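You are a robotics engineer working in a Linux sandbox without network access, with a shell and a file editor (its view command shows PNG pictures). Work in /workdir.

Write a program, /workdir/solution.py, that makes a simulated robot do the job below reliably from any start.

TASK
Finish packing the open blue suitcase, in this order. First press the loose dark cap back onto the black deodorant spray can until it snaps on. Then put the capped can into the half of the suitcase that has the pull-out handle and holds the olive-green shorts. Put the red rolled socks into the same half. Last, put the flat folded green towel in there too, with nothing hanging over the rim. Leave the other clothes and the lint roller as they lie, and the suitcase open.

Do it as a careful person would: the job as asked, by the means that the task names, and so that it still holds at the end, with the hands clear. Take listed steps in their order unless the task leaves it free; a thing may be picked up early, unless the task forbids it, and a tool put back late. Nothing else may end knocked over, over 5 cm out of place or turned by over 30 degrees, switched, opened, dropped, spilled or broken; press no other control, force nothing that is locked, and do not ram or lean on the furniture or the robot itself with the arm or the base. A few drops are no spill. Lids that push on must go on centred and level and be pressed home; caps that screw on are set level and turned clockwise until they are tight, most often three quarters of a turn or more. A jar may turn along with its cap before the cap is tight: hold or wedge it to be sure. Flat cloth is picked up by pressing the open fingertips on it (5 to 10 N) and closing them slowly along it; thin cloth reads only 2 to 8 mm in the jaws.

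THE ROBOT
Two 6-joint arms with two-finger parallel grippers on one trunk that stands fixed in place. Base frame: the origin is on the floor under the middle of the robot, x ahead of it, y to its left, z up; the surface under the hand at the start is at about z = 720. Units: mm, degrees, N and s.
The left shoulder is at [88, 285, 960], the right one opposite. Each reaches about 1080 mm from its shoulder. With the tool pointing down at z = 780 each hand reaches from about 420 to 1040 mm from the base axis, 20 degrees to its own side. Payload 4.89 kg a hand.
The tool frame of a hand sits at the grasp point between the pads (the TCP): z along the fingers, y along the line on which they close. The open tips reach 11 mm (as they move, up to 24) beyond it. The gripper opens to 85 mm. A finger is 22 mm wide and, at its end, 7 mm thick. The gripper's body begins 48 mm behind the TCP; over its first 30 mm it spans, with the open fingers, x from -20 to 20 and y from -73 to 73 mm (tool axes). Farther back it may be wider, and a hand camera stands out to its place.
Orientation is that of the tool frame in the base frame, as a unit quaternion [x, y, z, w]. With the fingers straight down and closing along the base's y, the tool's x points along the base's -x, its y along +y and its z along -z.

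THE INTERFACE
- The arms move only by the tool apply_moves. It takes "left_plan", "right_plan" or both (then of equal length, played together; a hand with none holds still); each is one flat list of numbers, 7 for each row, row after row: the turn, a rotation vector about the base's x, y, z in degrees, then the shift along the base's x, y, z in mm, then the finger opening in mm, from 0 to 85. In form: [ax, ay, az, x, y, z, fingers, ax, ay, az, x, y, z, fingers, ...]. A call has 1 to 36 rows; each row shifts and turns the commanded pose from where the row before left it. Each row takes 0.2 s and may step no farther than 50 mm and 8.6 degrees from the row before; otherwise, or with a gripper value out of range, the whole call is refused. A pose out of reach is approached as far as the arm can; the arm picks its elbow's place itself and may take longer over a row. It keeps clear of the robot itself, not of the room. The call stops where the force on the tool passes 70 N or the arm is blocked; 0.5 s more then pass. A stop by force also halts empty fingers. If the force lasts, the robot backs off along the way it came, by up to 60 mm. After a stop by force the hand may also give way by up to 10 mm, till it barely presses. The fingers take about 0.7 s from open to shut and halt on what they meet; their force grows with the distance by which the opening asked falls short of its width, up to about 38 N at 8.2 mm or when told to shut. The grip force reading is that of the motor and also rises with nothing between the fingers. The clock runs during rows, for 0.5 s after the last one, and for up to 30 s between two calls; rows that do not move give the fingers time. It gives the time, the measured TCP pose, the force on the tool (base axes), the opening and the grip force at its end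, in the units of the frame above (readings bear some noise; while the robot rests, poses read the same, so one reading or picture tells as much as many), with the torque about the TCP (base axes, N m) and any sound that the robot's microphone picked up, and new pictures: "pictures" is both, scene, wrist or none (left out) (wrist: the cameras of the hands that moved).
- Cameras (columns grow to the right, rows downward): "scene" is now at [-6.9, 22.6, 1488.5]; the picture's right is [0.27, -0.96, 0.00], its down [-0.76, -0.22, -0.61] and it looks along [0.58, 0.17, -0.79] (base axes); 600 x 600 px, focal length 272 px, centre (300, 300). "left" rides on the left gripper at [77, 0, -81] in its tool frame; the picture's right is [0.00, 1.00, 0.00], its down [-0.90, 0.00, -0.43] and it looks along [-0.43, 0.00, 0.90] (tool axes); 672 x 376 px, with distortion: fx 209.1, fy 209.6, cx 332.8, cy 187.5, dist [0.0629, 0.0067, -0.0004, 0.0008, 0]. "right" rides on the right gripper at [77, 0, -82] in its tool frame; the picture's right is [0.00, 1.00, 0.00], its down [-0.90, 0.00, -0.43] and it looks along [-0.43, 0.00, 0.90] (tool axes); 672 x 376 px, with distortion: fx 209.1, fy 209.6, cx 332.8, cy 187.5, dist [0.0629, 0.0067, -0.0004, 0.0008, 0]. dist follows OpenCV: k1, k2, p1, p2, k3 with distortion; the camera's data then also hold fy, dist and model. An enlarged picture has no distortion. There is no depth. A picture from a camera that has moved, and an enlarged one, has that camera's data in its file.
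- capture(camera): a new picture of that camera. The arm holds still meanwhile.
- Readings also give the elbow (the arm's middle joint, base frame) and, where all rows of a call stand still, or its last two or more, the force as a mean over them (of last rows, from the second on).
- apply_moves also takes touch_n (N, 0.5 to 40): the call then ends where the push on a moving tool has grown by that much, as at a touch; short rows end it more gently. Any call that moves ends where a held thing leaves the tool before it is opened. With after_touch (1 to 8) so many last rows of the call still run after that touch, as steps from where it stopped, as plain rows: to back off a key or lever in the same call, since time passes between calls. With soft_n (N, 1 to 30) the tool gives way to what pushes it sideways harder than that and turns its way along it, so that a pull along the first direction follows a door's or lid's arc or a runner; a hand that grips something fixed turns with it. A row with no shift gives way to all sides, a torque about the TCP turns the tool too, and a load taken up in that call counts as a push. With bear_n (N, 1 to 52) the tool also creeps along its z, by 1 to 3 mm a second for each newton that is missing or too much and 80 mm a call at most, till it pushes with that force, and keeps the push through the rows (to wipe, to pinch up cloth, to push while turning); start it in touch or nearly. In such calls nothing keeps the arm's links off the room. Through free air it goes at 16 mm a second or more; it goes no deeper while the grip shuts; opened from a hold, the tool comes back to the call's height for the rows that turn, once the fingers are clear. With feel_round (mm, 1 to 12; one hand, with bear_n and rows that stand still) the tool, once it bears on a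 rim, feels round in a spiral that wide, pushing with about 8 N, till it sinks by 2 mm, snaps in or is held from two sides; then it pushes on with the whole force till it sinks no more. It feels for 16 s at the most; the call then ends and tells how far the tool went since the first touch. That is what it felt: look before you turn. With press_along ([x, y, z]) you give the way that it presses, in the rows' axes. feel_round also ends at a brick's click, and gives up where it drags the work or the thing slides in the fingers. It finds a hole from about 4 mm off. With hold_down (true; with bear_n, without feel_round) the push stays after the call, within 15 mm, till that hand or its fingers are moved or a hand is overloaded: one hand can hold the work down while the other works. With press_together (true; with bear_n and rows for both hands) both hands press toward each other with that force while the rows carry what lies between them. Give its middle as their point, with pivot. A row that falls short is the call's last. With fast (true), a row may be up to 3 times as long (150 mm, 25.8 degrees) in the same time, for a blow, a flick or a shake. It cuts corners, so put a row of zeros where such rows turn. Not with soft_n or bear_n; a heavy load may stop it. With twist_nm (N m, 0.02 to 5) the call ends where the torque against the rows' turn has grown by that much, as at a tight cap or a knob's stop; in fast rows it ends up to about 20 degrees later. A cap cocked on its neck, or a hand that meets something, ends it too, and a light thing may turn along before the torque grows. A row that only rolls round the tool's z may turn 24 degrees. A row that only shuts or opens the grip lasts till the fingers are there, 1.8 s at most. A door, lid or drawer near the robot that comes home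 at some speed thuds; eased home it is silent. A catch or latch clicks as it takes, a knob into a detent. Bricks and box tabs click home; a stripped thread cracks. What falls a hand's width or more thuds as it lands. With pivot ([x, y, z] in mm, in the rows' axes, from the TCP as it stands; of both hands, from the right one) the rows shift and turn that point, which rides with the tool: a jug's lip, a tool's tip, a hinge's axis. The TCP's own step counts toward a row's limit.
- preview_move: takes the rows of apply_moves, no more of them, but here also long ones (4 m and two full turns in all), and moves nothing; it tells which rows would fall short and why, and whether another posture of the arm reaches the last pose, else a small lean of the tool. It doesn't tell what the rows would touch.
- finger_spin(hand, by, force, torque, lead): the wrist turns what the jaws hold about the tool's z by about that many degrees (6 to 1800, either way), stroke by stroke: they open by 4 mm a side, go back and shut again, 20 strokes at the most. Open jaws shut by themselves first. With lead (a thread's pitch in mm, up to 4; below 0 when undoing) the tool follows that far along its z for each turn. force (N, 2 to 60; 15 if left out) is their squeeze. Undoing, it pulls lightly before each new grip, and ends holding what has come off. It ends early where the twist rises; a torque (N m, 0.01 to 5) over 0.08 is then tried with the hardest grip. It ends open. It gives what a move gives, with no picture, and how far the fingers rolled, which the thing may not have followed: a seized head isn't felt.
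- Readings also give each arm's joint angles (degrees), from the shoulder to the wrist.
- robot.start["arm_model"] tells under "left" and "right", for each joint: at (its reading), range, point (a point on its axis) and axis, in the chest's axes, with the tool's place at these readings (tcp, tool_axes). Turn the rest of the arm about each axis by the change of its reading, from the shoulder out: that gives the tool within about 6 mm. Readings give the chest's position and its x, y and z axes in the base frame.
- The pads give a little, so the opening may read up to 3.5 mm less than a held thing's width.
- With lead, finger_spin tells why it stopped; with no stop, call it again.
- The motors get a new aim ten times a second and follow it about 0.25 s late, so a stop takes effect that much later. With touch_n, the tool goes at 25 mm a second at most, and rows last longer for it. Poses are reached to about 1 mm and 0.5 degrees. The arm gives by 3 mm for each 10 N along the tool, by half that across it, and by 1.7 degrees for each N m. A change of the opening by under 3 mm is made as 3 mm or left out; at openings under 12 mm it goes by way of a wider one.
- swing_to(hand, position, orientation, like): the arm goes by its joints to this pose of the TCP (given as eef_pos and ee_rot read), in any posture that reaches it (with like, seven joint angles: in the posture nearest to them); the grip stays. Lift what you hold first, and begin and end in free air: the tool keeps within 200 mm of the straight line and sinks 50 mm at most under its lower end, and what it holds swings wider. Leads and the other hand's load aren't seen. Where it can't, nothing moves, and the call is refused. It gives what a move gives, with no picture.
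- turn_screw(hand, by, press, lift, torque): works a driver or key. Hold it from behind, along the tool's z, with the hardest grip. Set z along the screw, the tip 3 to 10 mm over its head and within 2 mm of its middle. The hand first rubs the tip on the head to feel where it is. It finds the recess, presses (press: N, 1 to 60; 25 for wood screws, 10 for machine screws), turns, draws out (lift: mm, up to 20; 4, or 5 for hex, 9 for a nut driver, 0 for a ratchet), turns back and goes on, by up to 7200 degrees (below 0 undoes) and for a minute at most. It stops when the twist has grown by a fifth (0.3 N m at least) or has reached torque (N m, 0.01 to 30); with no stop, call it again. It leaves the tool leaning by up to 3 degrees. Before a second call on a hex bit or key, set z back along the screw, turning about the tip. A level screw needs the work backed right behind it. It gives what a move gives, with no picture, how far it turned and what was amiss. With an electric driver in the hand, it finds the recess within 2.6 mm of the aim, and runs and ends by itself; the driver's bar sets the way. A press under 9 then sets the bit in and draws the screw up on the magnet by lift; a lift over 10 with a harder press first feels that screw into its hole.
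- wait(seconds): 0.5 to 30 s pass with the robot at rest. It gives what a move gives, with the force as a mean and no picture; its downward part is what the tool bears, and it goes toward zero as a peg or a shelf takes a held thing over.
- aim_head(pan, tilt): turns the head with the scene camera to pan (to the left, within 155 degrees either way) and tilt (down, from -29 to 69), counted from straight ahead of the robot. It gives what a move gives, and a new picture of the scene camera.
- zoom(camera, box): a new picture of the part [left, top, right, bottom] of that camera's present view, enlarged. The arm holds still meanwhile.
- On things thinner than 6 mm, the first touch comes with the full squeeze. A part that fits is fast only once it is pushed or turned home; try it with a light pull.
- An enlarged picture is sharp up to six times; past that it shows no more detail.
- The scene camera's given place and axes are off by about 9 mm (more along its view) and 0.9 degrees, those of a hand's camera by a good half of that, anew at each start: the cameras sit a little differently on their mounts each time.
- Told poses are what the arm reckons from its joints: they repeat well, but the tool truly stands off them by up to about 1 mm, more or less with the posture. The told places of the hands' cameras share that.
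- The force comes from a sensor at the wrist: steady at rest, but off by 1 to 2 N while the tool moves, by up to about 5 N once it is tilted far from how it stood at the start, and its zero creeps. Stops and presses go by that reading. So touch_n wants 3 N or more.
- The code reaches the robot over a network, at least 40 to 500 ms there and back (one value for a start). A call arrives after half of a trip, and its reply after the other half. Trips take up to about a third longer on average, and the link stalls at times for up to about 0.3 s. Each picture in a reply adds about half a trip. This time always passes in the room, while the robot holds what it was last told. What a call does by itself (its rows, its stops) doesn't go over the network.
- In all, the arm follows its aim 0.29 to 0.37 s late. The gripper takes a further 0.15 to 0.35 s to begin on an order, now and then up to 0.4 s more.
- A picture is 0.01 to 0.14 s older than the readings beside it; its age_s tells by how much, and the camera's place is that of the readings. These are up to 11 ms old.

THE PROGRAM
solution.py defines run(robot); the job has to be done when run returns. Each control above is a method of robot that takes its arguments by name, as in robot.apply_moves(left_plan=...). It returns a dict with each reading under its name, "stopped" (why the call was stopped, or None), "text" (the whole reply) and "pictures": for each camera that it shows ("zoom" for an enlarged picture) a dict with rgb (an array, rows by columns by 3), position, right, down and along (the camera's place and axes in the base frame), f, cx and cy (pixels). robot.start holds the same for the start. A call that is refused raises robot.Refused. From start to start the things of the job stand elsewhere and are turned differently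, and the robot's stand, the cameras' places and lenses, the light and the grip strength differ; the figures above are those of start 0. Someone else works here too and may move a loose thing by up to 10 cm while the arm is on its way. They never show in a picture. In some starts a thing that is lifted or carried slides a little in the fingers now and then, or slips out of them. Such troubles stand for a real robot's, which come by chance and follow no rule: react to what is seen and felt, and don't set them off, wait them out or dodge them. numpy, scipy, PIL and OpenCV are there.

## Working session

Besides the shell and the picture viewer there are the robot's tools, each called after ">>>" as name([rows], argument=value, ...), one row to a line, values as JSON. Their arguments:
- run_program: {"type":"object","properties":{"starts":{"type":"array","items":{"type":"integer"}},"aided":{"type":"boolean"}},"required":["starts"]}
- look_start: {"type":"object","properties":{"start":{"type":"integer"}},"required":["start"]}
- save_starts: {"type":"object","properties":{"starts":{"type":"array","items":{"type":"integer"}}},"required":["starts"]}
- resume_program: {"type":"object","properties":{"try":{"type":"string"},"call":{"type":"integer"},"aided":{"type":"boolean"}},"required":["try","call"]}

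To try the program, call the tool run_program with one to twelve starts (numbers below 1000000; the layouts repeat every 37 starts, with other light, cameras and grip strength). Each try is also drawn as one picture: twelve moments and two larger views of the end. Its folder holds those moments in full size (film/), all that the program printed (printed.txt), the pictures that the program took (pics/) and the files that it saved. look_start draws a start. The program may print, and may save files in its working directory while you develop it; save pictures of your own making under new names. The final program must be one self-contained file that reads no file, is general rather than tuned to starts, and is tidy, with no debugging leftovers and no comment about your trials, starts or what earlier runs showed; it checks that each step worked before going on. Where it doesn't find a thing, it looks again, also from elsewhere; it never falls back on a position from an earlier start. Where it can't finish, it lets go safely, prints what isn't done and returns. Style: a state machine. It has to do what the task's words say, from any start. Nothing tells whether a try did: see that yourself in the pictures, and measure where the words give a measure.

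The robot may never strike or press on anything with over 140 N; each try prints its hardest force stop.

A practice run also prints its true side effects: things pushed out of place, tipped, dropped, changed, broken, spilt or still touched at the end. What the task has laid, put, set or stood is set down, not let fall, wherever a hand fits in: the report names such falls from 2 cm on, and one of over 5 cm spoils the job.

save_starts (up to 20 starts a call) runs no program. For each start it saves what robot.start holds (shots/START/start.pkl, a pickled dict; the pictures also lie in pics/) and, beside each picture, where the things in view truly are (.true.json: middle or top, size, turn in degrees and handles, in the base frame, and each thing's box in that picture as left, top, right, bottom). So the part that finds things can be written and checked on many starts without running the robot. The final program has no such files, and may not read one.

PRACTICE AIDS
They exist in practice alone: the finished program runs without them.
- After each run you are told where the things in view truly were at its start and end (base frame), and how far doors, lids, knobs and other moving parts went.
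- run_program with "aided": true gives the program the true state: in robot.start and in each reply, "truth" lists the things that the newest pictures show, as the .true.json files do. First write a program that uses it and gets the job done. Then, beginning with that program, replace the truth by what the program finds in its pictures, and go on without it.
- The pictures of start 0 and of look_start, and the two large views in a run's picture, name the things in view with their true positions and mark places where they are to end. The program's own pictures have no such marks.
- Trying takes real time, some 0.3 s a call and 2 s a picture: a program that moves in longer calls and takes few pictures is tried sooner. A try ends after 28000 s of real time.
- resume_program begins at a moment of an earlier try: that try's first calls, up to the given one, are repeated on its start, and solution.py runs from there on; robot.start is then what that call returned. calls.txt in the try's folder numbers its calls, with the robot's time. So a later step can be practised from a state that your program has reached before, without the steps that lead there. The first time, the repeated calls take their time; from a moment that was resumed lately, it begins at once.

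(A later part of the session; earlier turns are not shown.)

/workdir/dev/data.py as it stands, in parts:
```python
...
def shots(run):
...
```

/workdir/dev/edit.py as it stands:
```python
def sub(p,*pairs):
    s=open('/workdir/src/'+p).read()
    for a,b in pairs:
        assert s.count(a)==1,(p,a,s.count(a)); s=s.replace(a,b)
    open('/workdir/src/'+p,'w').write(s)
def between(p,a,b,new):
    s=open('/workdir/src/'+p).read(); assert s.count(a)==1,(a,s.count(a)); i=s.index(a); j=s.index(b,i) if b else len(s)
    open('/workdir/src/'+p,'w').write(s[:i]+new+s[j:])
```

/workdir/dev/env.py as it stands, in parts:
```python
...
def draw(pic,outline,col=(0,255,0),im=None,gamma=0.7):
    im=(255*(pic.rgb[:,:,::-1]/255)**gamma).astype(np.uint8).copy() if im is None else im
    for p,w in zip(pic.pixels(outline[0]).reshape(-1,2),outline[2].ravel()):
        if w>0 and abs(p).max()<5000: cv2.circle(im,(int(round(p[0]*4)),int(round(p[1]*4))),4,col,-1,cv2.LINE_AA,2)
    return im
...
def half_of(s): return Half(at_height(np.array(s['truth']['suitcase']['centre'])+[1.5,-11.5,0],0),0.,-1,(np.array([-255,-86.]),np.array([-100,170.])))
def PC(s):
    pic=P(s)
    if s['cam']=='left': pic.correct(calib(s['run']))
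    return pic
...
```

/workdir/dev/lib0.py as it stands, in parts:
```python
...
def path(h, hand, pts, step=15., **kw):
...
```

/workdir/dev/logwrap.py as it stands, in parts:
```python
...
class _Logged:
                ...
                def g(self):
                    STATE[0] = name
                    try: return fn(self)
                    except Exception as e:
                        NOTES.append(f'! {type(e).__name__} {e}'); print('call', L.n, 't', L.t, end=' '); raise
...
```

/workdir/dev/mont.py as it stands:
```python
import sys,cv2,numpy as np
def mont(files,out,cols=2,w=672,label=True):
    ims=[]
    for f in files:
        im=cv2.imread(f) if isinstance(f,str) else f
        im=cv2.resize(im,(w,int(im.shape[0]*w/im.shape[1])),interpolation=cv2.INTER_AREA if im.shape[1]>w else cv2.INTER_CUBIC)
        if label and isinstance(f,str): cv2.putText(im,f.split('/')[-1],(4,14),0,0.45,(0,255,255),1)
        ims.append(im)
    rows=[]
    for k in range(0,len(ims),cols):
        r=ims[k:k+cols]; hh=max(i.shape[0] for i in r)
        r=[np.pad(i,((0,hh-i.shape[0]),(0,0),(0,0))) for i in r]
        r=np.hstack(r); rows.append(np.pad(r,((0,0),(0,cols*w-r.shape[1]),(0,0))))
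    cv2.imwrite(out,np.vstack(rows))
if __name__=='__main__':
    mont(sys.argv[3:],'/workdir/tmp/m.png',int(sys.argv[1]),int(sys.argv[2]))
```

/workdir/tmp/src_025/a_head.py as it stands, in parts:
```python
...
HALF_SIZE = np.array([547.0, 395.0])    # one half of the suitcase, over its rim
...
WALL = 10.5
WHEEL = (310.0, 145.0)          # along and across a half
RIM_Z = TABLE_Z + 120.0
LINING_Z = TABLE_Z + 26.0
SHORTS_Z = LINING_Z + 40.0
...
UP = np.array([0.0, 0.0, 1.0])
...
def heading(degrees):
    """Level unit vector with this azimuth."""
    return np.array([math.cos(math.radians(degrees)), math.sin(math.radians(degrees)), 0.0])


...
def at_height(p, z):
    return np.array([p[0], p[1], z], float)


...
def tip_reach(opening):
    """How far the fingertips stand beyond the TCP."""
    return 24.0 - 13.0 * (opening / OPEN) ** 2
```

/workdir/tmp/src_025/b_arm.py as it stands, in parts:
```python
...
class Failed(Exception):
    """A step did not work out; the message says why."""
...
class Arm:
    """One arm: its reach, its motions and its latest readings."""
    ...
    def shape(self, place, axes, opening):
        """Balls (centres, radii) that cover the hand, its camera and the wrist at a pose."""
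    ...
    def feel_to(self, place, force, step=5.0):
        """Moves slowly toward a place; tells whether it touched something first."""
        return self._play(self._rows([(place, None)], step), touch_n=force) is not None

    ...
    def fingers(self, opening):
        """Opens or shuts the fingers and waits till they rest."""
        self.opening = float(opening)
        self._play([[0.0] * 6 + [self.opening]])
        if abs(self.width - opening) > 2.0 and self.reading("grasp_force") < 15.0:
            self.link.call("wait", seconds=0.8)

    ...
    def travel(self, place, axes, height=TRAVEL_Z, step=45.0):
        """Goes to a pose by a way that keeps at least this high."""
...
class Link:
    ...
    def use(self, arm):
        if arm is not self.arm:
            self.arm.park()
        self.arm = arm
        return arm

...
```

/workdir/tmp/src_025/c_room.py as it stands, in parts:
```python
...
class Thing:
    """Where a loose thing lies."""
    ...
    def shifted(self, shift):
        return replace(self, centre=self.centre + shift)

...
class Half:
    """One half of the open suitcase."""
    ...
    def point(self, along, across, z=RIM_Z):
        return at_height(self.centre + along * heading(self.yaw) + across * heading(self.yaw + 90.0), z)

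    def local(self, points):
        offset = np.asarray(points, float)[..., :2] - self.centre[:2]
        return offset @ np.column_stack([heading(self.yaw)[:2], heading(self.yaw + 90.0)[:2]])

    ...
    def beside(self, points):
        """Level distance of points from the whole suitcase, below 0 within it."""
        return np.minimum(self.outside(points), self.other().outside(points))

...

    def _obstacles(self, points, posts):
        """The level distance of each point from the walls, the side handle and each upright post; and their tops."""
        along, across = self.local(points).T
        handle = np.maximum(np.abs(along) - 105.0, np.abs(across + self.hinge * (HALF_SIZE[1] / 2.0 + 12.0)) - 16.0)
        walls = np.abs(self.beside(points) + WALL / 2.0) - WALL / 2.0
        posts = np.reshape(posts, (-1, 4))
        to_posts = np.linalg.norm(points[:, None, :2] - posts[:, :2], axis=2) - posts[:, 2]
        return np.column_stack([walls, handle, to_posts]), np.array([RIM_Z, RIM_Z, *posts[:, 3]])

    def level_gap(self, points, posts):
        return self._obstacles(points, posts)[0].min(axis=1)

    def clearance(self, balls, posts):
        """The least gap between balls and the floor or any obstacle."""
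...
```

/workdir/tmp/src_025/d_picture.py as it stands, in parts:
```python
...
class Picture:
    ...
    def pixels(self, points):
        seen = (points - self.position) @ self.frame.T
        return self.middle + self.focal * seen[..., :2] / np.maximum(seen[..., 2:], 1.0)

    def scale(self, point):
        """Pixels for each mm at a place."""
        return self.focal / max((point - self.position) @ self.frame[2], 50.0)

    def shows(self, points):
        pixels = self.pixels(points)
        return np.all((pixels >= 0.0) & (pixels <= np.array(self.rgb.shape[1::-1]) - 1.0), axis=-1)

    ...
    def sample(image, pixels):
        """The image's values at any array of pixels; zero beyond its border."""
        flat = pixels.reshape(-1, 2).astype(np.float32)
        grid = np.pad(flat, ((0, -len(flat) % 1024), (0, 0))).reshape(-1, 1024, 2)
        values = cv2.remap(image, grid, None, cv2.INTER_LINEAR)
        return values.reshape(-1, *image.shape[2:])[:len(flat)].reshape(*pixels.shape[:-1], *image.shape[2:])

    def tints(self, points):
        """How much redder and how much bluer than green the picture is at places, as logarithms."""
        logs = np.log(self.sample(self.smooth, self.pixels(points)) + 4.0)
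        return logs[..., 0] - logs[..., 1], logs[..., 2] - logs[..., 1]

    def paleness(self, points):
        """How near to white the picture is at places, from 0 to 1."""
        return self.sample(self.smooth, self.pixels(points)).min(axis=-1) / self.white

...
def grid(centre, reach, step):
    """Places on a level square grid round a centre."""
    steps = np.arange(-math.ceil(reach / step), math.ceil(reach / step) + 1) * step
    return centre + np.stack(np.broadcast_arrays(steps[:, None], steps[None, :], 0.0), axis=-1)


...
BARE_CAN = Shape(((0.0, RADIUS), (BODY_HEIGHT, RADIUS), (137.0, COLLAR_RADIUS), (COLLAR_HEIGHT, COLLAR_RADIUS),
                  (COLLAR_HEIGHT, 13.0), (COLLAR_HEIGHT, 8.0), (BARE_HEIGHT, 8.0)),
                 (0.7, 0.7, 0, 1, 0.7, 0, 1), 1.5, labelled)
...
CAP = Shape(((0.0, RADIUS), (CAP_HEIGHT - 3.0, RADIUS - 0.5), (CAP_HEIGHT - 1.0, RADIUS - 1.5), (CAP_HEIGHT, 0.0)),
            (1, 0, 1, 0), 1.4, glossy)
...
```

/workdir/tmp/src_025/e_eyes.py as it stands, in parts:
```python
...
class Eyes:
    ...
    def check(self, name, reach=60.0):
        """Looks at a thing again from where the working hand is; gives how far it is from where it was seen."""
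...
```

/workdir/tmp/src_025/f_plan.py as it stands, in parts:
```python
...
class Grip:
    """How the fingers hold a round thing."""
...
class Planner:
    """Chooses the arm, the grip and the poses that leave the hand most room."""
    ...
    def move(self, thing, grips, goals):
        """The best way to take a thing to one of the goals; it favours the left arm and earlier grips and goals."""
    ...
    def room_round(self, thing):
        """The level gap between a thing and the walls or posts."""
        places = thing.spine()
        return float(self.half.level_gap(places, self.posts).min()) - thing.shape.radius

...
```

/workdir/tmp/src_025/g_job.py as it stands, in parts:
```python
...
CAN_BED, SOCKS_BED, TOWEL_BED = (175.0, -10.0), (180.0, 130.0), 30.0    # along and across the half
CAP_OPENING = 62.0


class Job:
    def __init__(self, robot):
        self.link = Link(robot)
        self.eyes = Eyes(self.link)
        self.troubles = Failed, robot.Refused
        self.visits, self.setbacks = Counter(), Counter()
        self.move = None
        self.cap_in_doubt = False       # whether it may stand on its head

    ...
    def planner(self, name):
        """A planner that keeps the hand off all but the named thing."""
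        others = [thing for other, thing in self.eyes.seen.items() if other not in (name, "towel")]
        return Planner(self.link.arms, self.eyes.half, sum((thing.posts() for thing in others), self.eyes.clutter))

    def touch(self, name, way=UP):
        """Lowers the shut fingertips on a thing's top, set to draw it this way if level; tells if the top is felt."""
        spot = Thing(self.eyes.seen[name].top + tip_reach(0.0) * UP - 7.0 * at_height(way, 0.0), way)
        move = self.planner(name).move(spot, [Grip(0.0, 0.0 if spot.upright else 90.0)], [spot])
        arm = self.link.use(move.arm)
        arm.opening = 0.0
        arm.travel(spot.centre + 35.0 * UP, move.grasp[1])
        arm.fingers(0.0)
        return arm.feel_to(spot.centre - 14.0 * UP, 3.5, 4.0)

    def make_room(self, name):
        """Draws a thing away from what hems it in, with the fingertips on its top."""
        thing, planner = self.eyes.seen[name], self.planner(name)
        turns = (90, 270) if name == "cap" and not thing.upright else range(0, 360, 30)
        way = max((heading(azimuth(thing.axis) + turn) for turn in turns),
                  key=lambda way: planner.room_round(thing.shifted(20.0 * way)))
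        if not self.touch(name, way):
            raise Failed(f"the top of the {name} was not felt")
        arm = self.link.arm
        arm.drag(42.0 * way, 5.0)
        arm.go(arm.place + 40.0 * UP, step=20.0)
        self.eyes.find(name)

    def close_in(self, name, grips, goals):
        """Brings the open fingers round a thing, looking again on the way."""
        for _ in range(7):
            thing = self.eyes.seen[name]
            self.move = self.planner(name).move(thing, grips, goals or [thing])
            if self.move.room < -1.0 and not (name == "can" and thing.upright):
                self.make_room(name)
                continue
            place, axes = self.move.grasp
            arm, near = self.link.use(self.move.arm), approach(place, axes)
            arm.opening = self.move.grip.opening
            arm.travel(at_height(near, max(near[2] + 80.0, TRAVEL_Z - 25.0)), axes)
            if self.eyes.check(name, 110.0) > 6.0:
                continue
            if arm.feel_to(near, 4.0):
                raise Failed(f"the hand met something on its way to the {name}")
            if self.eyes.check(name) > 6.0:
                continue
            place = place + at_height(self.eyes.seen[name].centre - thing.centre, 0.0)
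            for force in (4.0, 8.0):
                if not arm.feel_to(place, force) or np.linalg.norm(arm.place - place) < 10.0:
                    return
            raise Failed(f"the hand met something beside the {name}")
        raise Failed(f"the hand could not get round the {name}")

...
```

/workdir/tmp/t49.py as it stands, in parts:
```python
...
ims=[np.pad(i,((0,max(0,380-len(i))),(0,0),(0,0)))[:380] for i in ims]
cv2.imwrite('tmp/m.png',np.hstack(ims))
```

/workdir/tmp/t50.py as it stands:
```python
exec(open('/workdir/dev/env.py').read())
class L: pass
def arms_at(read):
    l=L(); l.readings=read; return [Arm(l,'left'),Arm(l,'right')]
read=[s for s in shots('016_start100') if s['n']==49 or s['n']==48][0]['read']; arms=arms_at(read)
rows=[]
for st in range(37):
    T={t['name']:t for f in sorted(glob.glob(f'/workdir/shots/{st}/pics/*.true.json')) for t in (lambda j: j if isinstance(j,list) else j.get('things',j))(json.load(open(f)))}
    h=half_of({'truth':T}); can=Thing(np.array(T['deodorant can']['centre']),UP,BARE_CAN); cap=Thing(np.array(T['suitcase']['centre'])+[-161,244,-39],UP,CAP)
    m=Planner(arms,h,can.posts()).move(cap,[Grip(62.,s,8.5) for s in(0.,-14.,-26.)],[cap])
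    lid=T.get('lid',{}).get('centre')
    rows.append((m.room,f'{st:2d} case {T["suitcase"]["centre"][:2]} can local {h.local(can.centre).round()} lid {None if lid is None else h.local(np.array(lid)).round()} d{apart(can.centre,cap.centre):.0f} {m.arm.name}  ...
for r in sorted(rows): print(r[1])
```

```bash
cd /workdir; python3 dev/log.py 025_start1031 0 0 2>&1 | tail -1; ls runs/025_start1031; cat runs/025_start1031/printed.txt | head -20; sed -n 1,45p runs/025_start1031/calls.txt | cut -c1-200; python3 dev/log.py 026_start1031 19 40
```

```text
FileNotFoundError: [Errno 2] No such file or directory: '/workdir/runs/025_start1031/log.jsonl'
calls.txt
film
film.png
pics
printed.txt
solution.py
TAKE_CAP: the hand met something beside the cap
TAKE_CAP: the hand met something beside the cap
TAKE_CAP: the hand met something beside the cap
TAKE_CAP: the hand met something beside the cap
TAKE_CAP: the hand met something beside the cap
Not done: cap the can and pack it; pack the socks; pack the towel
1 2.4 s apply_moves
2 5.6 s apply_moves
3 5.7 s zoom
4 6.8 s zoom
5 12.7 s apply_moves
6 12.8 s zoom
7 14.8 s apply_moves
8 15.0 s zoom
9 19.4 s apply_moves
10 19.6 s zoom
11 22.2 s apply_moves
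12 22.3 s zoom
13 25.4 s apply_moves
14 25.5 s zoom
15 29.0 s apply_moves
16 29.1 s zoom
17 35.2 s apply_moves
18 35.3 s zoom
19 38.1 s apply_moves
20 38.2 s zoom
21 39.8 s apply_moves
22 39.9 s zoom
23 41.4 s apply_moves
24 41.5 s zoom
25 45.5 s apply_moves
26 45.6 s zoom
27 50.3 s apply_moves
28 50.4 s zoom
29 53.4 s apply_moves
30 54.6 s apply_moves
31 56.0 s apply_moves
32 57.9 s apply_moves
33 59.4 s apply_moves
34 59.5 s zoom
35 62.1 s apply_moves
36 62.3 s zoom
37 64.5 s apply_moves
38 65.5 s apply_moves
39 68.4 s apply_moves
40 69.8 s apply_moves
41 72.2 s apply_moves
42 72.3 s zoom
43 77.1 s apply_moves
44 77.3 s zoom
45 80.1 s apply_moves
19 37.0 size_up  [390.5,80.6,967.3] Fz 0.0 w 85.3  can[388,127,797]t0 cap[450,110,741]t0
20 zoom left can[388,127,797]t0 cap[450,110,741]t0
     > best 0.83 0.49 ; spot can left bare [389.7, 125.8, 797.0] up err [1.7, -1.2, 0.0]
21 38.7 size_up  [390.6,80.5,967.1] Fz -0.1 w 85.3  can[388,127,797]t0 cap[450,110,741]t0
22 zoom left can[388,127,797]t0 cap[450,110,741]t0
     > best 0.79 0.43 ; spot cap left cap [451.2, 108.3, 741.5] up err [1.2, -1.7, 0.5]
23 40.3 size_up  [451.8,62.7,967.1] Fz -0.3 w 85.3  can[388,127,797]t0 cap[450,110,741]t0
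24 zoom left can[388,127,797]t0 cap[450,110,741]t0
     > best 0.91 ; spot cap left cap [450.5, 108.4, 741.5] up err [0.5, -1.6, 0.5] ; plan left o62.0 sl0.0 room -0 z [0.0, 0.0, -1.0] goal [451.0, 108.0, 742.0]
25 42.8 take_cap  [450.5,108.3,930.4] Fz 0.4 w 62.4  can[388,127,797]t0 cap[450,110,741]t0
26 zoom left can[388,127,797]t0 cap[450,110,741]t0
     > best 0.76 0.65 ; check cap 1.1 cap [451.5, 108.7, 741.5] up err [1.5, -1.3, 0.5]
27 47.4 take_cap touch=4.0 [451.1,108.2,845.5] Fz 0.2 w 62.4  can[388,127,797]t0 cap[450,110,741]t0
28 zoom left can[388,127,797]t0 cap[450,110,741]t0
     > best 0.75 0.41 ; check cap 0.7 cap [451.4, 109.4, 741.5] up err [1.4, -0.6, 0.5]
29 52.8 take_cap touch=4.0 [451.0,109.8,749.0] Fz 0.0 w 62.4  can[388,127,797]t0 cap[450,110,741]t0
30 54.3 take_cap  [450.9,109.8,749.0] Fz -0.2 w 47.5  can[388,127,797]t0 cap[451,110,742]t0
31 56.5 take_cap touch=8.0 [450.3,110.0,784.7] Fz -0.9 w 47.5  can[388,127,797]t0 cap[450,111,777]t0
32 58.5 take_cap  [450.5,110.1,956.2] Fz -1.2 w 47.2  can[388,127,797]t0 cap[450,110,952]t3
33 60.5 seat_cap  [433.5,115.1,966.3] Fz -0.7 w 47.2  can[388,127,797]t0 cap[434,115,962]t3
34 zoom left can[388,127,797]t0 cap[434,115,962]t3
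     > best 0.78 0.32 ; spot can left bare [389.4, 126.0, 797.0] up err [1.4, -1.0, 0.0]
35 63.5 seat_cap  [390.2,125.7,943.5] Fz -0.7 w 47.2  can[388,127,797]t0 cap[390,126,940]t3
36 64.4 seat_cap  [389.5,125.7,937.5] Fz -0.5 w 47.2  can[388,127,797]t0 cap[389,126,934]t3
37 69.0 seat_cap touch=3.5 [389.8,125.7,869.3] Fz -0.1 w 47.2 stopped in row 19 (left h can[390,127,797]t0 cap[390,126,866]t1
38 70.6 seat_cap  [389.8,125.7,869.5] Fz 0.1 w 70.5  can[390,127,797]t0 cap[390,127,865]t0
39 72.2 seat_cap  [388.8,126.1,948.2] Fz -1.0 w 70.5  can[390,127,797]t0 cap[390,127,865]t0
40 73.6 press_cap  [413.1,87.2,967.5] Fz -0.1 w 85.3  can[390,127,797]t0 cap[390,127,865]t0
```

```bash
cd /workdir; python3 dev/log.py 022_start6 62 84
```

```text
     > best 0.78 0.43 ; spot can left bare [396.4, 184.2, 797.0] up err [1.4, -0.8, 0.0]
62 143.5 size_up  [498.7,160.7,966.8] Fz 0.0 w 85.2  can[395,185,797]t0 cap[450,160,741]t0
63 zoom left can[395,185,797]t0 cap[450,160,741]t0
     > best 0.86 0.40 ; spot cap left cap [451.0, 159.8, 741.5] up err [1.0, -0.2, 0.5] ; plan left o62.0 sl-14.0 room -1 z [-0.21, -0.12, -0.97] goal [451.0, 160.0, 742.0] ; plan left o0.0 sl90.0 room -7 z [0.0, 0.0, -1.0] goal [445.0, 156.0, 787.0]
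64 150.1 take_cap  [444.2,157.5,822.0] Fz 0.0 w 0.0  can[395,185,797]t0 cap[450,160,741]t0
65 151.2 take_cap  [444.4,157.6,822.2] Fz 0.3 w 0.0  can[395,185,797]t0 cap[450,160,741]t0
66 154.3 take_cap touch=3.5 [444.8,156.2,787.1] Fz -0.3 w 0.0 stopped in row 11 (left h can[390,183,799]t4 cap[450,160,741]t0
67 157.5 take_cap bear_=5.0 [481.0,176.6,787.0] Fz 3.5 w 0.0  can[395,185,797]t0 cap[481,175,741]t0
68 158.8 take_cap  [480.6,177.1,826.1] Fz -0.7 w 0.0  can[395,185,797]t0 cap[481,175,741]t0
69 160.7 take_cap  [412.0,135.5,966.8] Fz -0.3 w 84.8  can[395,185,797]t0 cap[481,175,741]t0
70 zoom left can[395,185,797]t0 cap[481,175,741]t0
     > best 0.87 ; spot cap left cap [482.1, 174.1, 741.5] up err [1.1, -0.9, 0.5] ; plan left o62.0 sl-14.0 room 10 z [-0.12, -0.21, -0.97] goal [482.0, 174.0, 742.0]
71 163.9 take_cap  [489.6,185.9,929.6] Fz 0.6 w 61.9  can[395,185,797]t0 cap[481,175,741]t0
72 zoom left can[395,185,797]t0 cap[481,175,741]t0
     > best 0.75 0.56 ; check cap 0.8 cap [482.8, 173.6, 741.5] up err [1.8, -1.4, 0.5]
73 169.2 take_cap touch=4.0 [489.2,186.2,844.7] Fz 0.3 w 61.9  can[395,185,797]t0 cap[481,175,741]t0
74 zoom left can[395,185,797]t0 cap[481,175,741]t0
     > best 0.64 0.23 ; check cap 0.9 cap [482.0, 173.8, 741.5] up err [1.0, -1.2, 0.5]
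75 174.8 take_cap touch=4.0 [481.6,174.5,750.8] Fz 0.1 w 61.9  can[395,185,797]t0 cap[481,175,741]t0
76 176.4 take_cap  [481.7,174.6,750.9] Fz 0.2 w 47.5  can[395,185,797]t0 cap[482,175,742]t0
77 178.9 take_cap  [481.5,174.6,956.1] Fz -0.7 w 47.5  can[395,185,797]t0 cap[482,175,947]t0
78 182.6 seat_cap  [441.2,173.2,967.7] Fz -0.8 w 47.5  can[395,185,797]t0 cap[438,174,959]t15
79 zoom left can[395,185,797]t0 cap[438,174,958]t15
     > best 0.77 0.44 ; spot can left bare [396.4, 184.0, 797.0] up err [1.4, -1.0, 0.0]
80 187.4 seat_cap  [396.0,183.7,945.1] Fz 0.1 w 47.5  can[395,185,797]t0 cap[396,184,936]t1
81 188.6 seat_cap  [396.7,184.2,939.7] Fz 0.0 w 47.5  can[395,185,797]t0 cap[397,184,931]t1
82 193.2 seat_cap touch=3.5 [396.2,184.4,874.7] Fz 1.0 w 47.5 stopped in row 19 (left h can[396,185,797]t0 cap[396,185,865]t0
83 194.9 seat_cap  [396.2,184.3,874.7] Fz 0.0 w 70.8  can[396,185,797]t0 cap[396,185,865]t0
84 196.6 seat_cap  [396.1,184.6,949.6] Fz -0.5 w 70.8  can[396,185,797]t0 cap[396,185,865]t0
```

```bash
cd /workdir; cat > tmp/t51.py <<'EOF'
import sys; sys.path.insert(0,'dev')
from env import *
S=shots('026_start1031'); ims=[]
for s in S:
    if s['n'] in (6,8,10,12,14,16,18,28):
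        pic=PC(s); h=half_of(s)
        pts=[]
        for a in np.linspace(-205,-130,12):
            for z in (765,800):
                pts.append(h.point(a,197.5+9,z))
        for z in np.linspace(765,800,6):
            for a in(-205,-130): pts.append(h.point(a,206.5,z))
        for a in np.linspace(-230,-100,20): pts.append(h.point(a,197.5,840))
        pts=np.array(pts); im=draw(pic,(pts,0,np.ones(len(pts))),gamma=0.55)
        c=h.point(-165,215,780); u,v=pic.pixels(c).astype(int); r=int(90*pic.scale(c)); im=np.pad(im,((r+600,r+600),(r+600,r+600),(0,0)))
        im=cv2.resize(im[max(v+600,0):v+600+2*r,max(u+600,0):u+600+2*r],(400,400),interpolation=cv2.INTER_CUBIC); cv2.putText(im,f"{s['n']} {h.local(pic.position).round()} {pic.position[2]:.0f}",(2,14),0,0.5,(0,255,255)); ims.append(im)
ims+=[np.zeros_like(ims[0])]*(-len(ims)%4)
cv2.imwrite('tmp/m.png',np.vstack([np.hstack(ims[i:i+4]) for i in range(0,len(ims),4)]))
EOF
python3 tmp/t51.py
```

```text
(no output)
```

View /workdir/tmp/m.png

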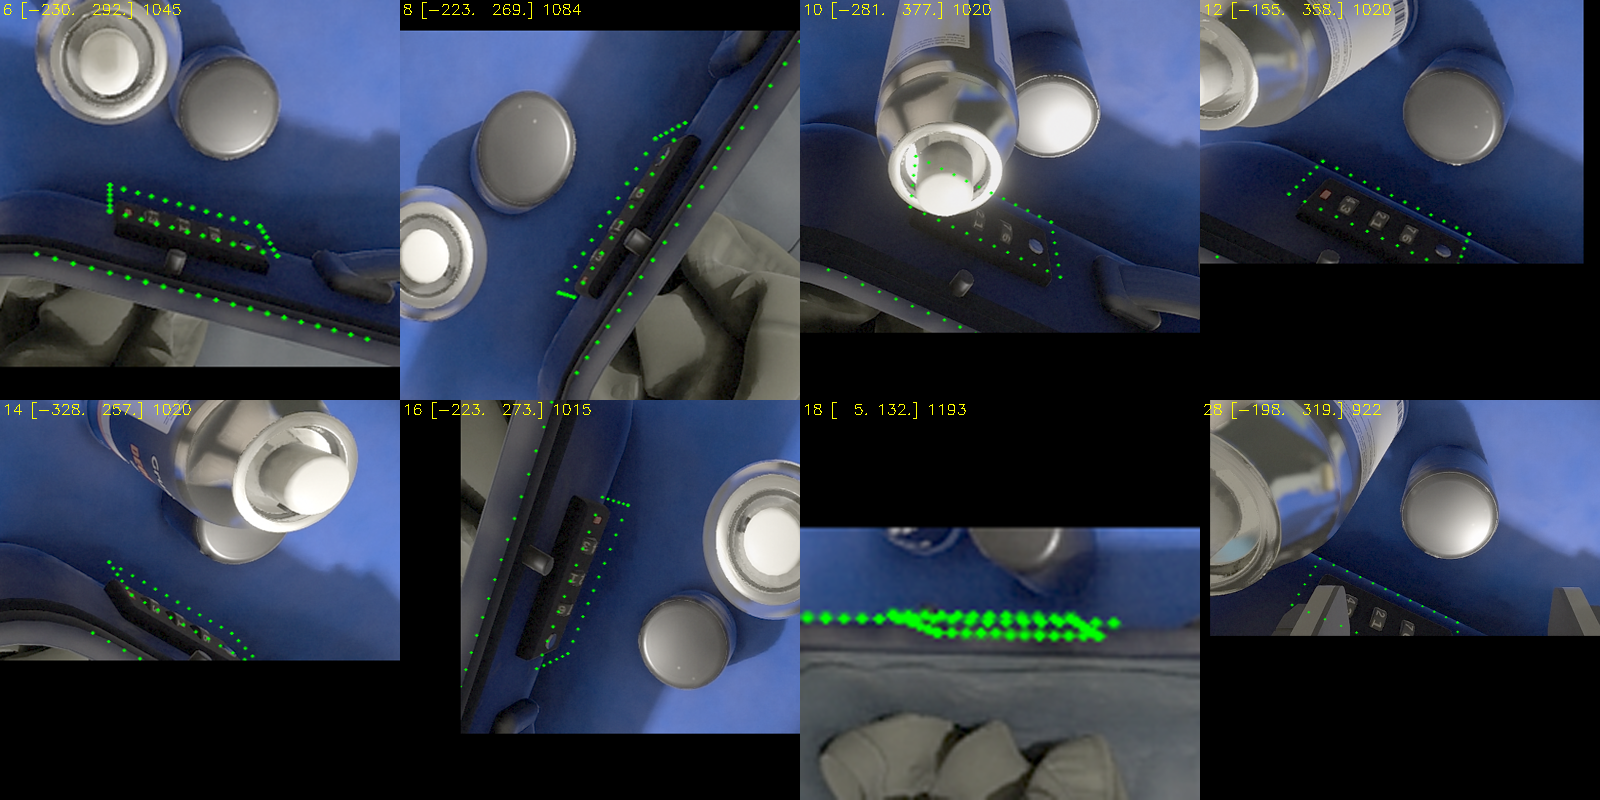

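```bash
cd /workdir; cat > tmp/e1.py <<'EOF'
import sys; sys.path.insert(0,'dev')
from edit import *
sub('a_head.py',("""WHEEL = (310.0, 145.0)          # along and across a half
""","""WHEEL = (310.0, 145.0)          # along and across a half
FITTINGS = ((0.0, 210.0, 28.0), (168.0, 76.0, 6.0))     # side handle and lock: middle, length and depth on the wall
"""))
between('c_room.py','    def _obstacles','    def level_gap','''    def _obstacles(self, points, posts):
        """The level distance of each point from the walls, their fittings and each upright post; and their tops."""
        along, across = self.local(points).T
        outward = -self.hinge * across - HALF_SIZE[1] / 2.0
        fittings = np.min([np.maximum(np.abs(np.abs(along) - middle) - length / 2.0,
                                      np.abs(outward - depth / 2.0) - depth / 2.0)
                           for middle, length, depth in FITTINGS], axis=0)
        walls = np.abs(self.beside(points) + WALL / 2.0) - WALL / 2.0
        posts = np.reshape(posts, (-1, 4))
        to_posts = np.linalg.norm(points[:, None, :2] - posts[:, :2], axis=2) - posts[:, 2]
        return np.column_stack([walls, fittings, to_posts]), np.array([RIM_Z, RIM_Z, *posts[:, 3]])

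''')
EOF
python3 tmp/e1.py; python3 tmp/t50.py | head -18
cat > tmp/t52.py <<'EOF'
exec(open('/workdir/dev/env.py').read())
class L: pass
read=[s for s in shots('016_start100') if s['n']==49 or s['n']==48][0]['read']; l=L(); l.readings=read; arms=[Arm(l,'left'),Arm(l,'right')]
h=Half(np.array([612.5,-145.5,0]),0.,-1,(np.array([-255,-86.]),np.array([-100,170.])))
for cl in ((-224,272),(-228,266),(-217,281)):
    can=Thing(h.point(*cl,797),UP,BARE_CAN); cap=Thing(h.point(-162,256,741.5),UP,CAP); p=Planner(arms,h,can.posts()); print(cl)
    t0=time.time()
    for a in list(range(-30,121,15)):
        way=heading(a); spot=Thing(cap.top-7*way,way)
        m=p.move(spot,[Grip(0.,s,0.,24.) for s in (90.,-90.)],[spot])
        end=h.clearance(m.arm.shape(m.grasp[0]+42*way,m.grasp[1],0.),can.posts())
        c2=cap.shifted(34*way); g=p.move(c2,[Grip(62.,s,8.5) for s in(0.,-14.,-26.)],[c2])
        print(f'  {a:4d} round {p.room_round(cap.shifted(20*way)):.0f} hand {m.room:.1f} end {end:.1f} sl {m.grip.slant} z {m.grasp[1][:,2].round(2)} after {g.room:.1f} sl{g.grip.slant}')
    print(time.time()-t0)
EOF
python3 tmp/t52.py
```

```text
32 case [611.0, -134.0] can local [-224.  272.] lid [-162.  256.] d64 left sl0.0 side 120 room 0.5 ease 130
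31 case [561.0, -84.0] can local [-228.  266.] lid [-162.  256.] d66 left sl0.0 side 125 room 2.0 ease 130
12 case [511.0, -134.0] can local [-232.  270.] lid None d70 left sl0.0 side 125 room 3.5 ease 130
 8 case [561.0, -84.0] can local [-234.  270.] lid [-162.  256.] d72 left sl0.0 side 120 room 3.9 ease 130
 7 case [561.0, -84.0] can local [-230.  276.] lid [-162.  256.] d71 left sl0.0 side 120 room 6.8 ease 130
14 case [561.0, -184.0] can local [-238.  272.] lid None d78 left sl0.0 side 120 room 7.1 ease 130
35 case [611.0, -184.0] can local [-240.  274.] lid [-162.  256.] d80 left sl0.0 side 120 room 7.1 ease 130
28 case [511.0, -134.0] can local [-230.  286.] lid None d73 left sl0.0 side 110 room 7.2 ease 130
 1 case [561.0, -184.0] can local [-230.  280.] lid [-162.  256.] d72 left sl0.0 side 115 room 7.4 ease 130
33 case [512.0, -84.0] can local [-232.  282.] lid None d75 left sl0.0 side 115 room 9.1 ease 118
22 case [561.0, -184.0] can local [-236.  284.] lid [-162.  256.] d78 left sl0.0 side 115 room 10.1 ease 130
16 case [561.0, -134.0] can local [-236.  286.] lid None d79 left sl0.0 side 110 room 10.7 ease 130
15 case [561.0, -84.0] can local [-238.  280.] lid [-162.  256.] d80 left sl0.0 side 115 room 11.0 ease 130
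20 case [561.0, -134.0] can local [-242.  280.] lid [-162.  256.] d83 left sl0.0 side 115 room 11.0 ease 130
26 case [512.0, -84.0] can local [-240.  280.] lid [-164.  256.] d81 left sl0.0 side 115 room 11.0 ease 118
30 case [561.0, -84.0] can local [-236.  282.] lid [-162.  256.] d79 left sl0.0 side 115 room 11.0 ease 130
 0 case [511.0, -134.0] can local [-270.  282.] lid [-162.  256.] d111 left sl0.0 side 105 room 14.3 ease 130
 2 case [611.0, -184.0] can local [-284.  288.] lid [-162.  256.] d125 left sl0.0 side 105 room 14.3 ease 130
(-224, 272)
   -30 round 16 hand 12.0 end 9.3 sl -90.0 z [-0.13 -0.22 -0.97] after 2.3 sl-14.0
   -15 round 14 hand 14.4 end 13.0 sl -90.0 z [-0.13 -0.48 -0.87] after 6.9 sl-14.0
     0 round 13 hand 5.3 end 2.0 sl 90.0 z [ 0.  0. -1.] after 11.7 sl-14.0
    15 round 14 hand 5.1 end -1.7 sl 90.0 z [ 0.  0. -1.] after 14.0 sl-14.0
    30 round 16 hand 0.9 end 5.8 sl 90.0 z [ 0.  0. -1.] after 10.3 sl0.0
    45 round 21 hand -7.3 end 14.4 sl 90.0 z [ 0.  0. -1.] after 15.0 sl0.0
    60 round 24 hand -10.8 end 8.9 sl 90.0 z [-0.22  0.13 -0.97] after 11.6 sl0.0
    75 round 19 hand -9.1 end 23.1 sl 90.0 z [-0.25  0.07 -0.97] after 19.8 sl-14.0
    90 round 14 hand 3.5 end 15.1 sl 90.0 z [-0.26  0.   -0.97] after 15.9 sl-14.0
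   105 round 9 hand 13.4 end 5.8 sl 90.0 z [-0.25 -0.07 -0.97] after 15.7 sl-14.0
   120 round 4 hand 11.8 end -22.0 sl 90.0 z [ 0.  0. -1.] after 13.5 sl-26.0
2.3716933727264404
(-228, 266)
   -30 round 16 hand 14.4 end 9.3 sl -90.0 z [-0.13 -0.22 -0.97] after 2.3 sl-14.0
   -15 round 14 hand 18.4 end 13.0 sl -90.0 z [-0.13 -0.48 -0.87] after 6.9 sl-14.0
     0 round 13 hand 5.3 end 2.0 sl 90.0 z [ 0.  0. -1.] after 11.7 sl-14.0
    15 round 14 hand 10.9 end 31.1 sl 90.0 z [ 0.13 -0.48 -0.87] after 13.6 sl-14.0
    30 round 16 hand 5.3 end 5.8 sl 90.0 z [ 0.  0. -1.] after 10.3 sl0.0
    45 round 21 hand -1.6 end 14.4 sl 90.0 z [ 0.  0. -1.] after 16.8 sl0.0
    60 round 24 hand -9.4 end 21.5 sl 90.0 z [ 0.  0. -1.] after 14.5 sl0.0
    75 round 24 hand -9.1 end 27.9 sl 90.0 z [-0.25  0.07 -0.97] after 13.3 sl0.0
    90 round 19 hand 3.5 end 20.0 sl 90.0 z [-0.26  0.   -0.97] after 19.8 sl-14.0
   105 round 14 hand 13.4 end 11.7 sl 90.0 z [-0.25 -0.07 -0.97] after 16.9 sl-14.0
   120 round 8 hand 9.8 end -22.0 sl 90.0 z [ 0.  0. -1.] after 13.7 sl-14.0
2.302921772003174
(-217, 281)
   -30 round 16 hand 9.1 end 9.3 sl 90.0 z [-0.13 -0.22 -0.97] after 2.3 sl-14.0
   -15 round 14 hand 8.6 end 4.9 sl -90.0 z [-0.13 -0.48 -0.87] after 6.9 sl-14.0
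     0 round 13 hand 4.1 end 2.0 sl 90.0 z [ 0.  0. -1.] after 6.9 sl-14.0
    15 round 14 hand -1.1 end -1.7 sl 90.0 z [ 0.  0. -1.] after 11.0 sl-26.0
    30 round 16 hand -7.0 end 5.8 sl 90.0 z [ 0.  0. -1.] after 10.3 sl0.0
    45 round 21 hand -9.1 end -8.0 sl 90.0 z [-0.18  0.18 -0.97] after 10.8 sl0.0
    60 round 17 hand -10.8 end 8.9 sl 90.0 z [-0.22  0.13 -0.97] after 15.4 sl-14.0
    75 round 12 hand -9.1 end 15.5 sl 90.0 z [-0.25  0.07 -0.97] after 15.7 sl-14.0
    90 round 7 hand 3.5 end 6.1 sl 90.0 z [-0.26  0.   -0.97] after 10.7 sl-14.0
   105 round 2 hand 13.4 end -3.0 sl 90.0 z [-0.25 -0.07 -0.97] after 9.1 sl-14.0
   120 round -2 hand 13.7 end -24.7 sl -90.0 z [ 0.  0. -1.] after 12.6 sl-26.0
2.638460874557495
```

```bash
cd /workdir; cat > tmp/e2.py <<'EOF'
import sys; sys.path.insert(0,'dev')
from edit import *
between('g_job.py','    def touch(self','    def make_room','''    def touch(self, name, way=np.zeros(3)):
        """Lowers the shut fingertips on a thing's top, set to draw it this way; tells whether the top is felt."""
        thing = self.eyes.seen[name]
        spot = Thing(thing.top + tip_reach(0.0) * UP - 7.0 * way, UP if thing.upright else way)
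        move = self.planner(name).move(spot, [Grip(0.0, 0.0 if spot.upright else 90.0)], [spot])
        arm = self.link.use(move.arm)
        arm.fingers(0.0)
        arm.travel(spot.centre + 35.0 * UP, move.grasp[1])
        return arm.feel_to(spot.centre - 14.0 * UP, 3.5, 4.0)

''')
sub('g_job.py',
('''        """Brings the open fingers round a thing, looking again on the way."""
        for _ in range(7):
''','''        """Brings the open fingers round a thing, looking again on the way; after a bump it wants more room."""
        for attempt in range(7):
'''),
('''            if self.move.room < -1.0 and not (name == "can" and thing.upright):
''','''            wanted = LEAST_ROOM + 5.0 * self.bumps[name] if attempt < 2 else -1.0
            if self.move.room < wanted and not (name == "can" and thing.upright):
'''),
('''            if arm.feel_to(near, 4.0):
                raise Failed(f"the hand met something on its way to the {name}")
            if self.eyes.check(name) > 6.0:
                continue
            place = place + at_height(self.eyes.seen[name].centre - thing.centre, 0.0)
            for force in (4.0, 8.0):
                if not arm.feel_to(place, force) or np.linalg.norm(arm.place - place) < 10.0:
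                    return
            raise''','''            if not arm.feel_to(near, 4.0):
                if self.eyes.check(name) > 6.0:
                    continue
                place = place + at_height(self.eyes.seen[name].centre - thing.centre, 0.0)
                for force in (4.0, 8.0):
                    if not arm.feel_to(place, force) or np.linalg.norm(arm.place - place) < 10.0:
                        return
            self.bumps[name] += 1
            raise'''),
("self.visits, self.setbacks = Counter(), Counter()","self.visits, self.setbacks, self.bumps = Counter(), Counter(), Counter()"),
("CAP_OPENING = 62.0\n","CAP_OPENING = 62.0\nLEAST_ROOM = 3.0                # round the hand at a grasp\n"))
EOF
python3 tmp/e2.py
cat > tmp/t53.py <<'EOF'
import sys; sys.path.insert(0,'dev')
from env import *
for r in ('026_start1029',):
    for s in shots(r):
        if s['zoom'] and s['state']=='take_towel': print(s['n'],s['cam'],s['read']['left_eef_pos'],s['file'].split('/')[-1])
EOF
python3 tmp/t53.py; python3 dev/log.py 026_start1029 78 120 notes; cat dev/data.py
```

```text
85 scene [428.8, 640.2, 1100.7] 108_zoom.png
86 scene [428.8, 640.2, 1100.7] 109_zoom.png
87 left [428.8, 640.2, 1100.7] 110_zoom.png
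89 left [445.5, 703.2, 1067.4] 112_zoom.png
91 left [397.2, 833.0, 838.3] 115_zoom.png
93 left [396.3, 872.7, 840.0] 117_zoom.png
95 left [527.0, 758.4, 838.4] 119_zoom.png
97 left [409.5, 871.7, 839.2] 122_zoom.png
101 left [443.7, 748.0, 1066.0] 126_zoom.png
103 left [444.7, 690.4, 1067.6] 128_zoom.png
105 left [398.6, 833.8, 839.7] 130_zoom.png
107 left [395.4, 873.1, 838.3] 133_zoom.png
109 left [263.7, 760.7, 838.8] 135_zoom.png
111 left [392.9, 865.8, 838.8] 137_zoom.png
115 left [441.7, 743.9, 1066.5] 142_zoom.png
117 left [442.3, 691.2, 1067.3] 144_zoom.png
119 left [399.1, 833.4, 839.0] 146_zoom.png
121 left [396.7, 875.5, 839.6] 148_zoom.png
123 left [526.9, 766.5, 837.7] 151_zoom.png
125 left [408.9, 877.5, 839.7] 153_zoom.png
129 left [443.3, 753.5, 1067.3] 157_zoom.png
131 left [444.3, 690.6, 1066.5] 159_zoom.png
     > spot socks left  [740.8, 30.1, 774.0] 91 err [-1.2, 0.1, 0.0]
     > spot towel scene None
     > spot towel scene None
     > spot towel left  [397.0, 701.0, 729.0] 90 flat err [-5.0, 1.0, 4.0]
     > spot towel left  [397.0, 701.0, 729.0] 90 flat err [-5.0, 1.0, 4.0]
     > spot towel left  [396.0, 741.0, 729.0] 90 err [-6.0, 41.0, 4.0] ; check towel 40.0  [396.0, 741.0, 729.0] 90 err [-6.0, 41.0, 4.0]
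     > spot towel left  [395.0, 759.0, 729.0] 0 err [-7.0, 59.0, 4.0] ; check towel 18.0  [395.0, 759.0, 729.0] 0 err [-7.0, 59.0, 4.0]
     > spot towel left  [410.0, 739.0, 729.0] 90 err [8.0, 39.0, 4.0] ; check towel 25.0  [410.0, 739.0, 729.0] 90 err [8.0, 39.0, 4.0]
     > spot towel left  [397.2, 758.2, 729.0] 1 err [-4.8, 58.2, 4.0] ; check towel 23.1  [397.2, 758.2, 729.0] 1 err [-4.8, 58.2, 4.0] ; ! Failed the towel does not stay in one place
     > spot towel left  [398.2, 701.2, 729.0] 90 flat err [-3.8, 1.2, 4.0]
     > spot towel left  [398.2, 701.2, 729.0] 90 flat err [-3.8, 1.2, 4.0]
     > spot towel left  [395.2, 741.2, 729.0] 90 err [-6.8, 41.2, 4.0] ; check towel 40.1  [395.2, 741.2, 729.0] 90 err [-6.8, 41.2, 4.0]
     > spot towel left  [395.2, 761.2, 729.0] 180 err [-6.8, 61.2, 4.0] ; check towel 20.0  [395.2, 761.2, 729.0] 180 err [-6.8, 61.2, 4.0]
     > spot towel left  [389.3, 733.0, 729.0] 89 err [-12.7, 33.0, 4.0] ; check towel 28.8  [389.3, 733.0, 729.0] 89 err [-12.7, 33.0, 4.0]
     > spot towel left  [395.3, 755.0, 729.0] 180 err [-6.7, 55.0, 4.0] ; check towel 22.8  [395.3, 755.0, 729.0] 180 err [-6.7, 55.0, 4.0] ; ! Failed the towel does not stay in one place
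     > spot towel left  [396.3, 701.0, 729.0] 89 flat err [-5.7, 1.0, 4.0]
     > spot towel left  [396.4, 701.7, 729.0] 89 flat err [-5.6, 1.7, 4.0]
     > spot towel left  [396.4, 743.7, 729.0] 90 err [-5.6, 43.7, 4.0] ; check towel 42.0  [396.4, 743.7, 729.0] 90 err [-5.6, 43.7, 4.0]
import json,glob,os,sys,cv2,numpy as np
sys.path.insert(0,'/workdir/dev')
from pic import load as loadpic
from log import load as loadlog, find
SHORT={'deodorant can':'can','lid':'cap','clean rolled socks':'socks','folded towel':'towel'}
def shots(run):
    run=find(run)
    files=[f for f in sorted(glob.glob(f'/workdir/runs/{run}/pics/*.png'),key=lambda f:int(os.path.basename(f).split('_')[0])) if not os.path.basename(f).startswith('000')]
    out=[];known={};i=0;read={}
    for d in loadlog(run):
        for t in d.get('truth') or []: known[SHORT.get(t['name'],t['name'])]=t
        if 't' in d: read=d
        if d["call"] in ("start","end"): continue
        for p in d['pics']:
            if i>=len(files): break
            f=files[i];i+=1
            assert f.endswith(p+'.png'),(f,p,d['n'])
            out.append(dict(n=d['n'],state=d['state'],cam=d['kw'].get('camera',p),zoom=p=='zoom',file=f,truth=dict(known),read=read,run=run))
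    return out
def runs(*pats): return [os.path.basename(r) for p in pats for r in sorted(glob.glob('/workdir/runs/'+p))]
if __name__=='__main__':
    for k,s in enumerate(shots(sys.argv[1])): print(k,s['n'],s['state'],s['cam'],'Z' if s['zoom'] else '',end=' | ')
```

```bash
cd /workdir; cat > tmp/t54.py <<'EOF'
import sys; sys.path.insert(0,'dev')
from env import *
s=[s for s in shots('026_start1029') if s['n']==91][0]; pic=PC(s)
c=np.array(s['truth']['towel']['centre'],float)
for dy in range(-190,170,20):
    G=grid(at_height(c+(0,dy,0),729),6,2).reshape(-1,3); a,b=pic.tints(G); print(dy,round(float(a.mean()),2),round(float(b.mean()),2),round(float(pic.paleness(G).mean()),2),pic.sample(pic.smooth,pic.pixels(G)).mean(0).round(),pic.shows(G).all())
print(pic.white)
cv2.imwrite('tmp/m.png',pic.rgb[:,:,::-1].astype(np.uint8))
EOF
python3 tmp/t54.py
```

```text
-190 -0.27 0.68 0.36 [ 88. 117. 234.] True
-170 -0.31 0.7 0.34 [ 82. 113. 233.] True
-150 -0.16 0.27 0.53 [131. 152. 198.] True
-130 -0.08 -0.16 0.65 [171. 187. 158.] True
-110 -0.1 -0.17 0.61 [163. 179. 150.] True
-90 -0.09 -0.17 0.62 [165. 181. 153.] True
-70 -0.09 -0.17 0.61 [162. 179. 150.] True
-50 -0.1 -0.18 0.6 [160. 177. 148.] True
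-30 -0.1 -0.18 0.59 [156. 174. 144.] True
-10 -0.11 -0.19 0.58 [153. 171. 142.] True
10 -0.12 -0.19 0.57 [150. 169. 139.] True
30 -0.12 -0.2 0.55 [147. 166. 136.] True
50 -0.12 -0.2 0.55 [145. 165. 134.] True
70 -0.13 -0.21 0.54 [145. 165. 133.] True
90 -0.13 -0.21 0.53 [142. 163. 131.] True
110 -0.13 -0.21 0.55 [145. 166. 134.] True
130 -0.13 -0.21 0.53 [140. 161. 129.] True
150 -0.23 0.16 0.29 [74. 88. 88.] True
245.01877
```

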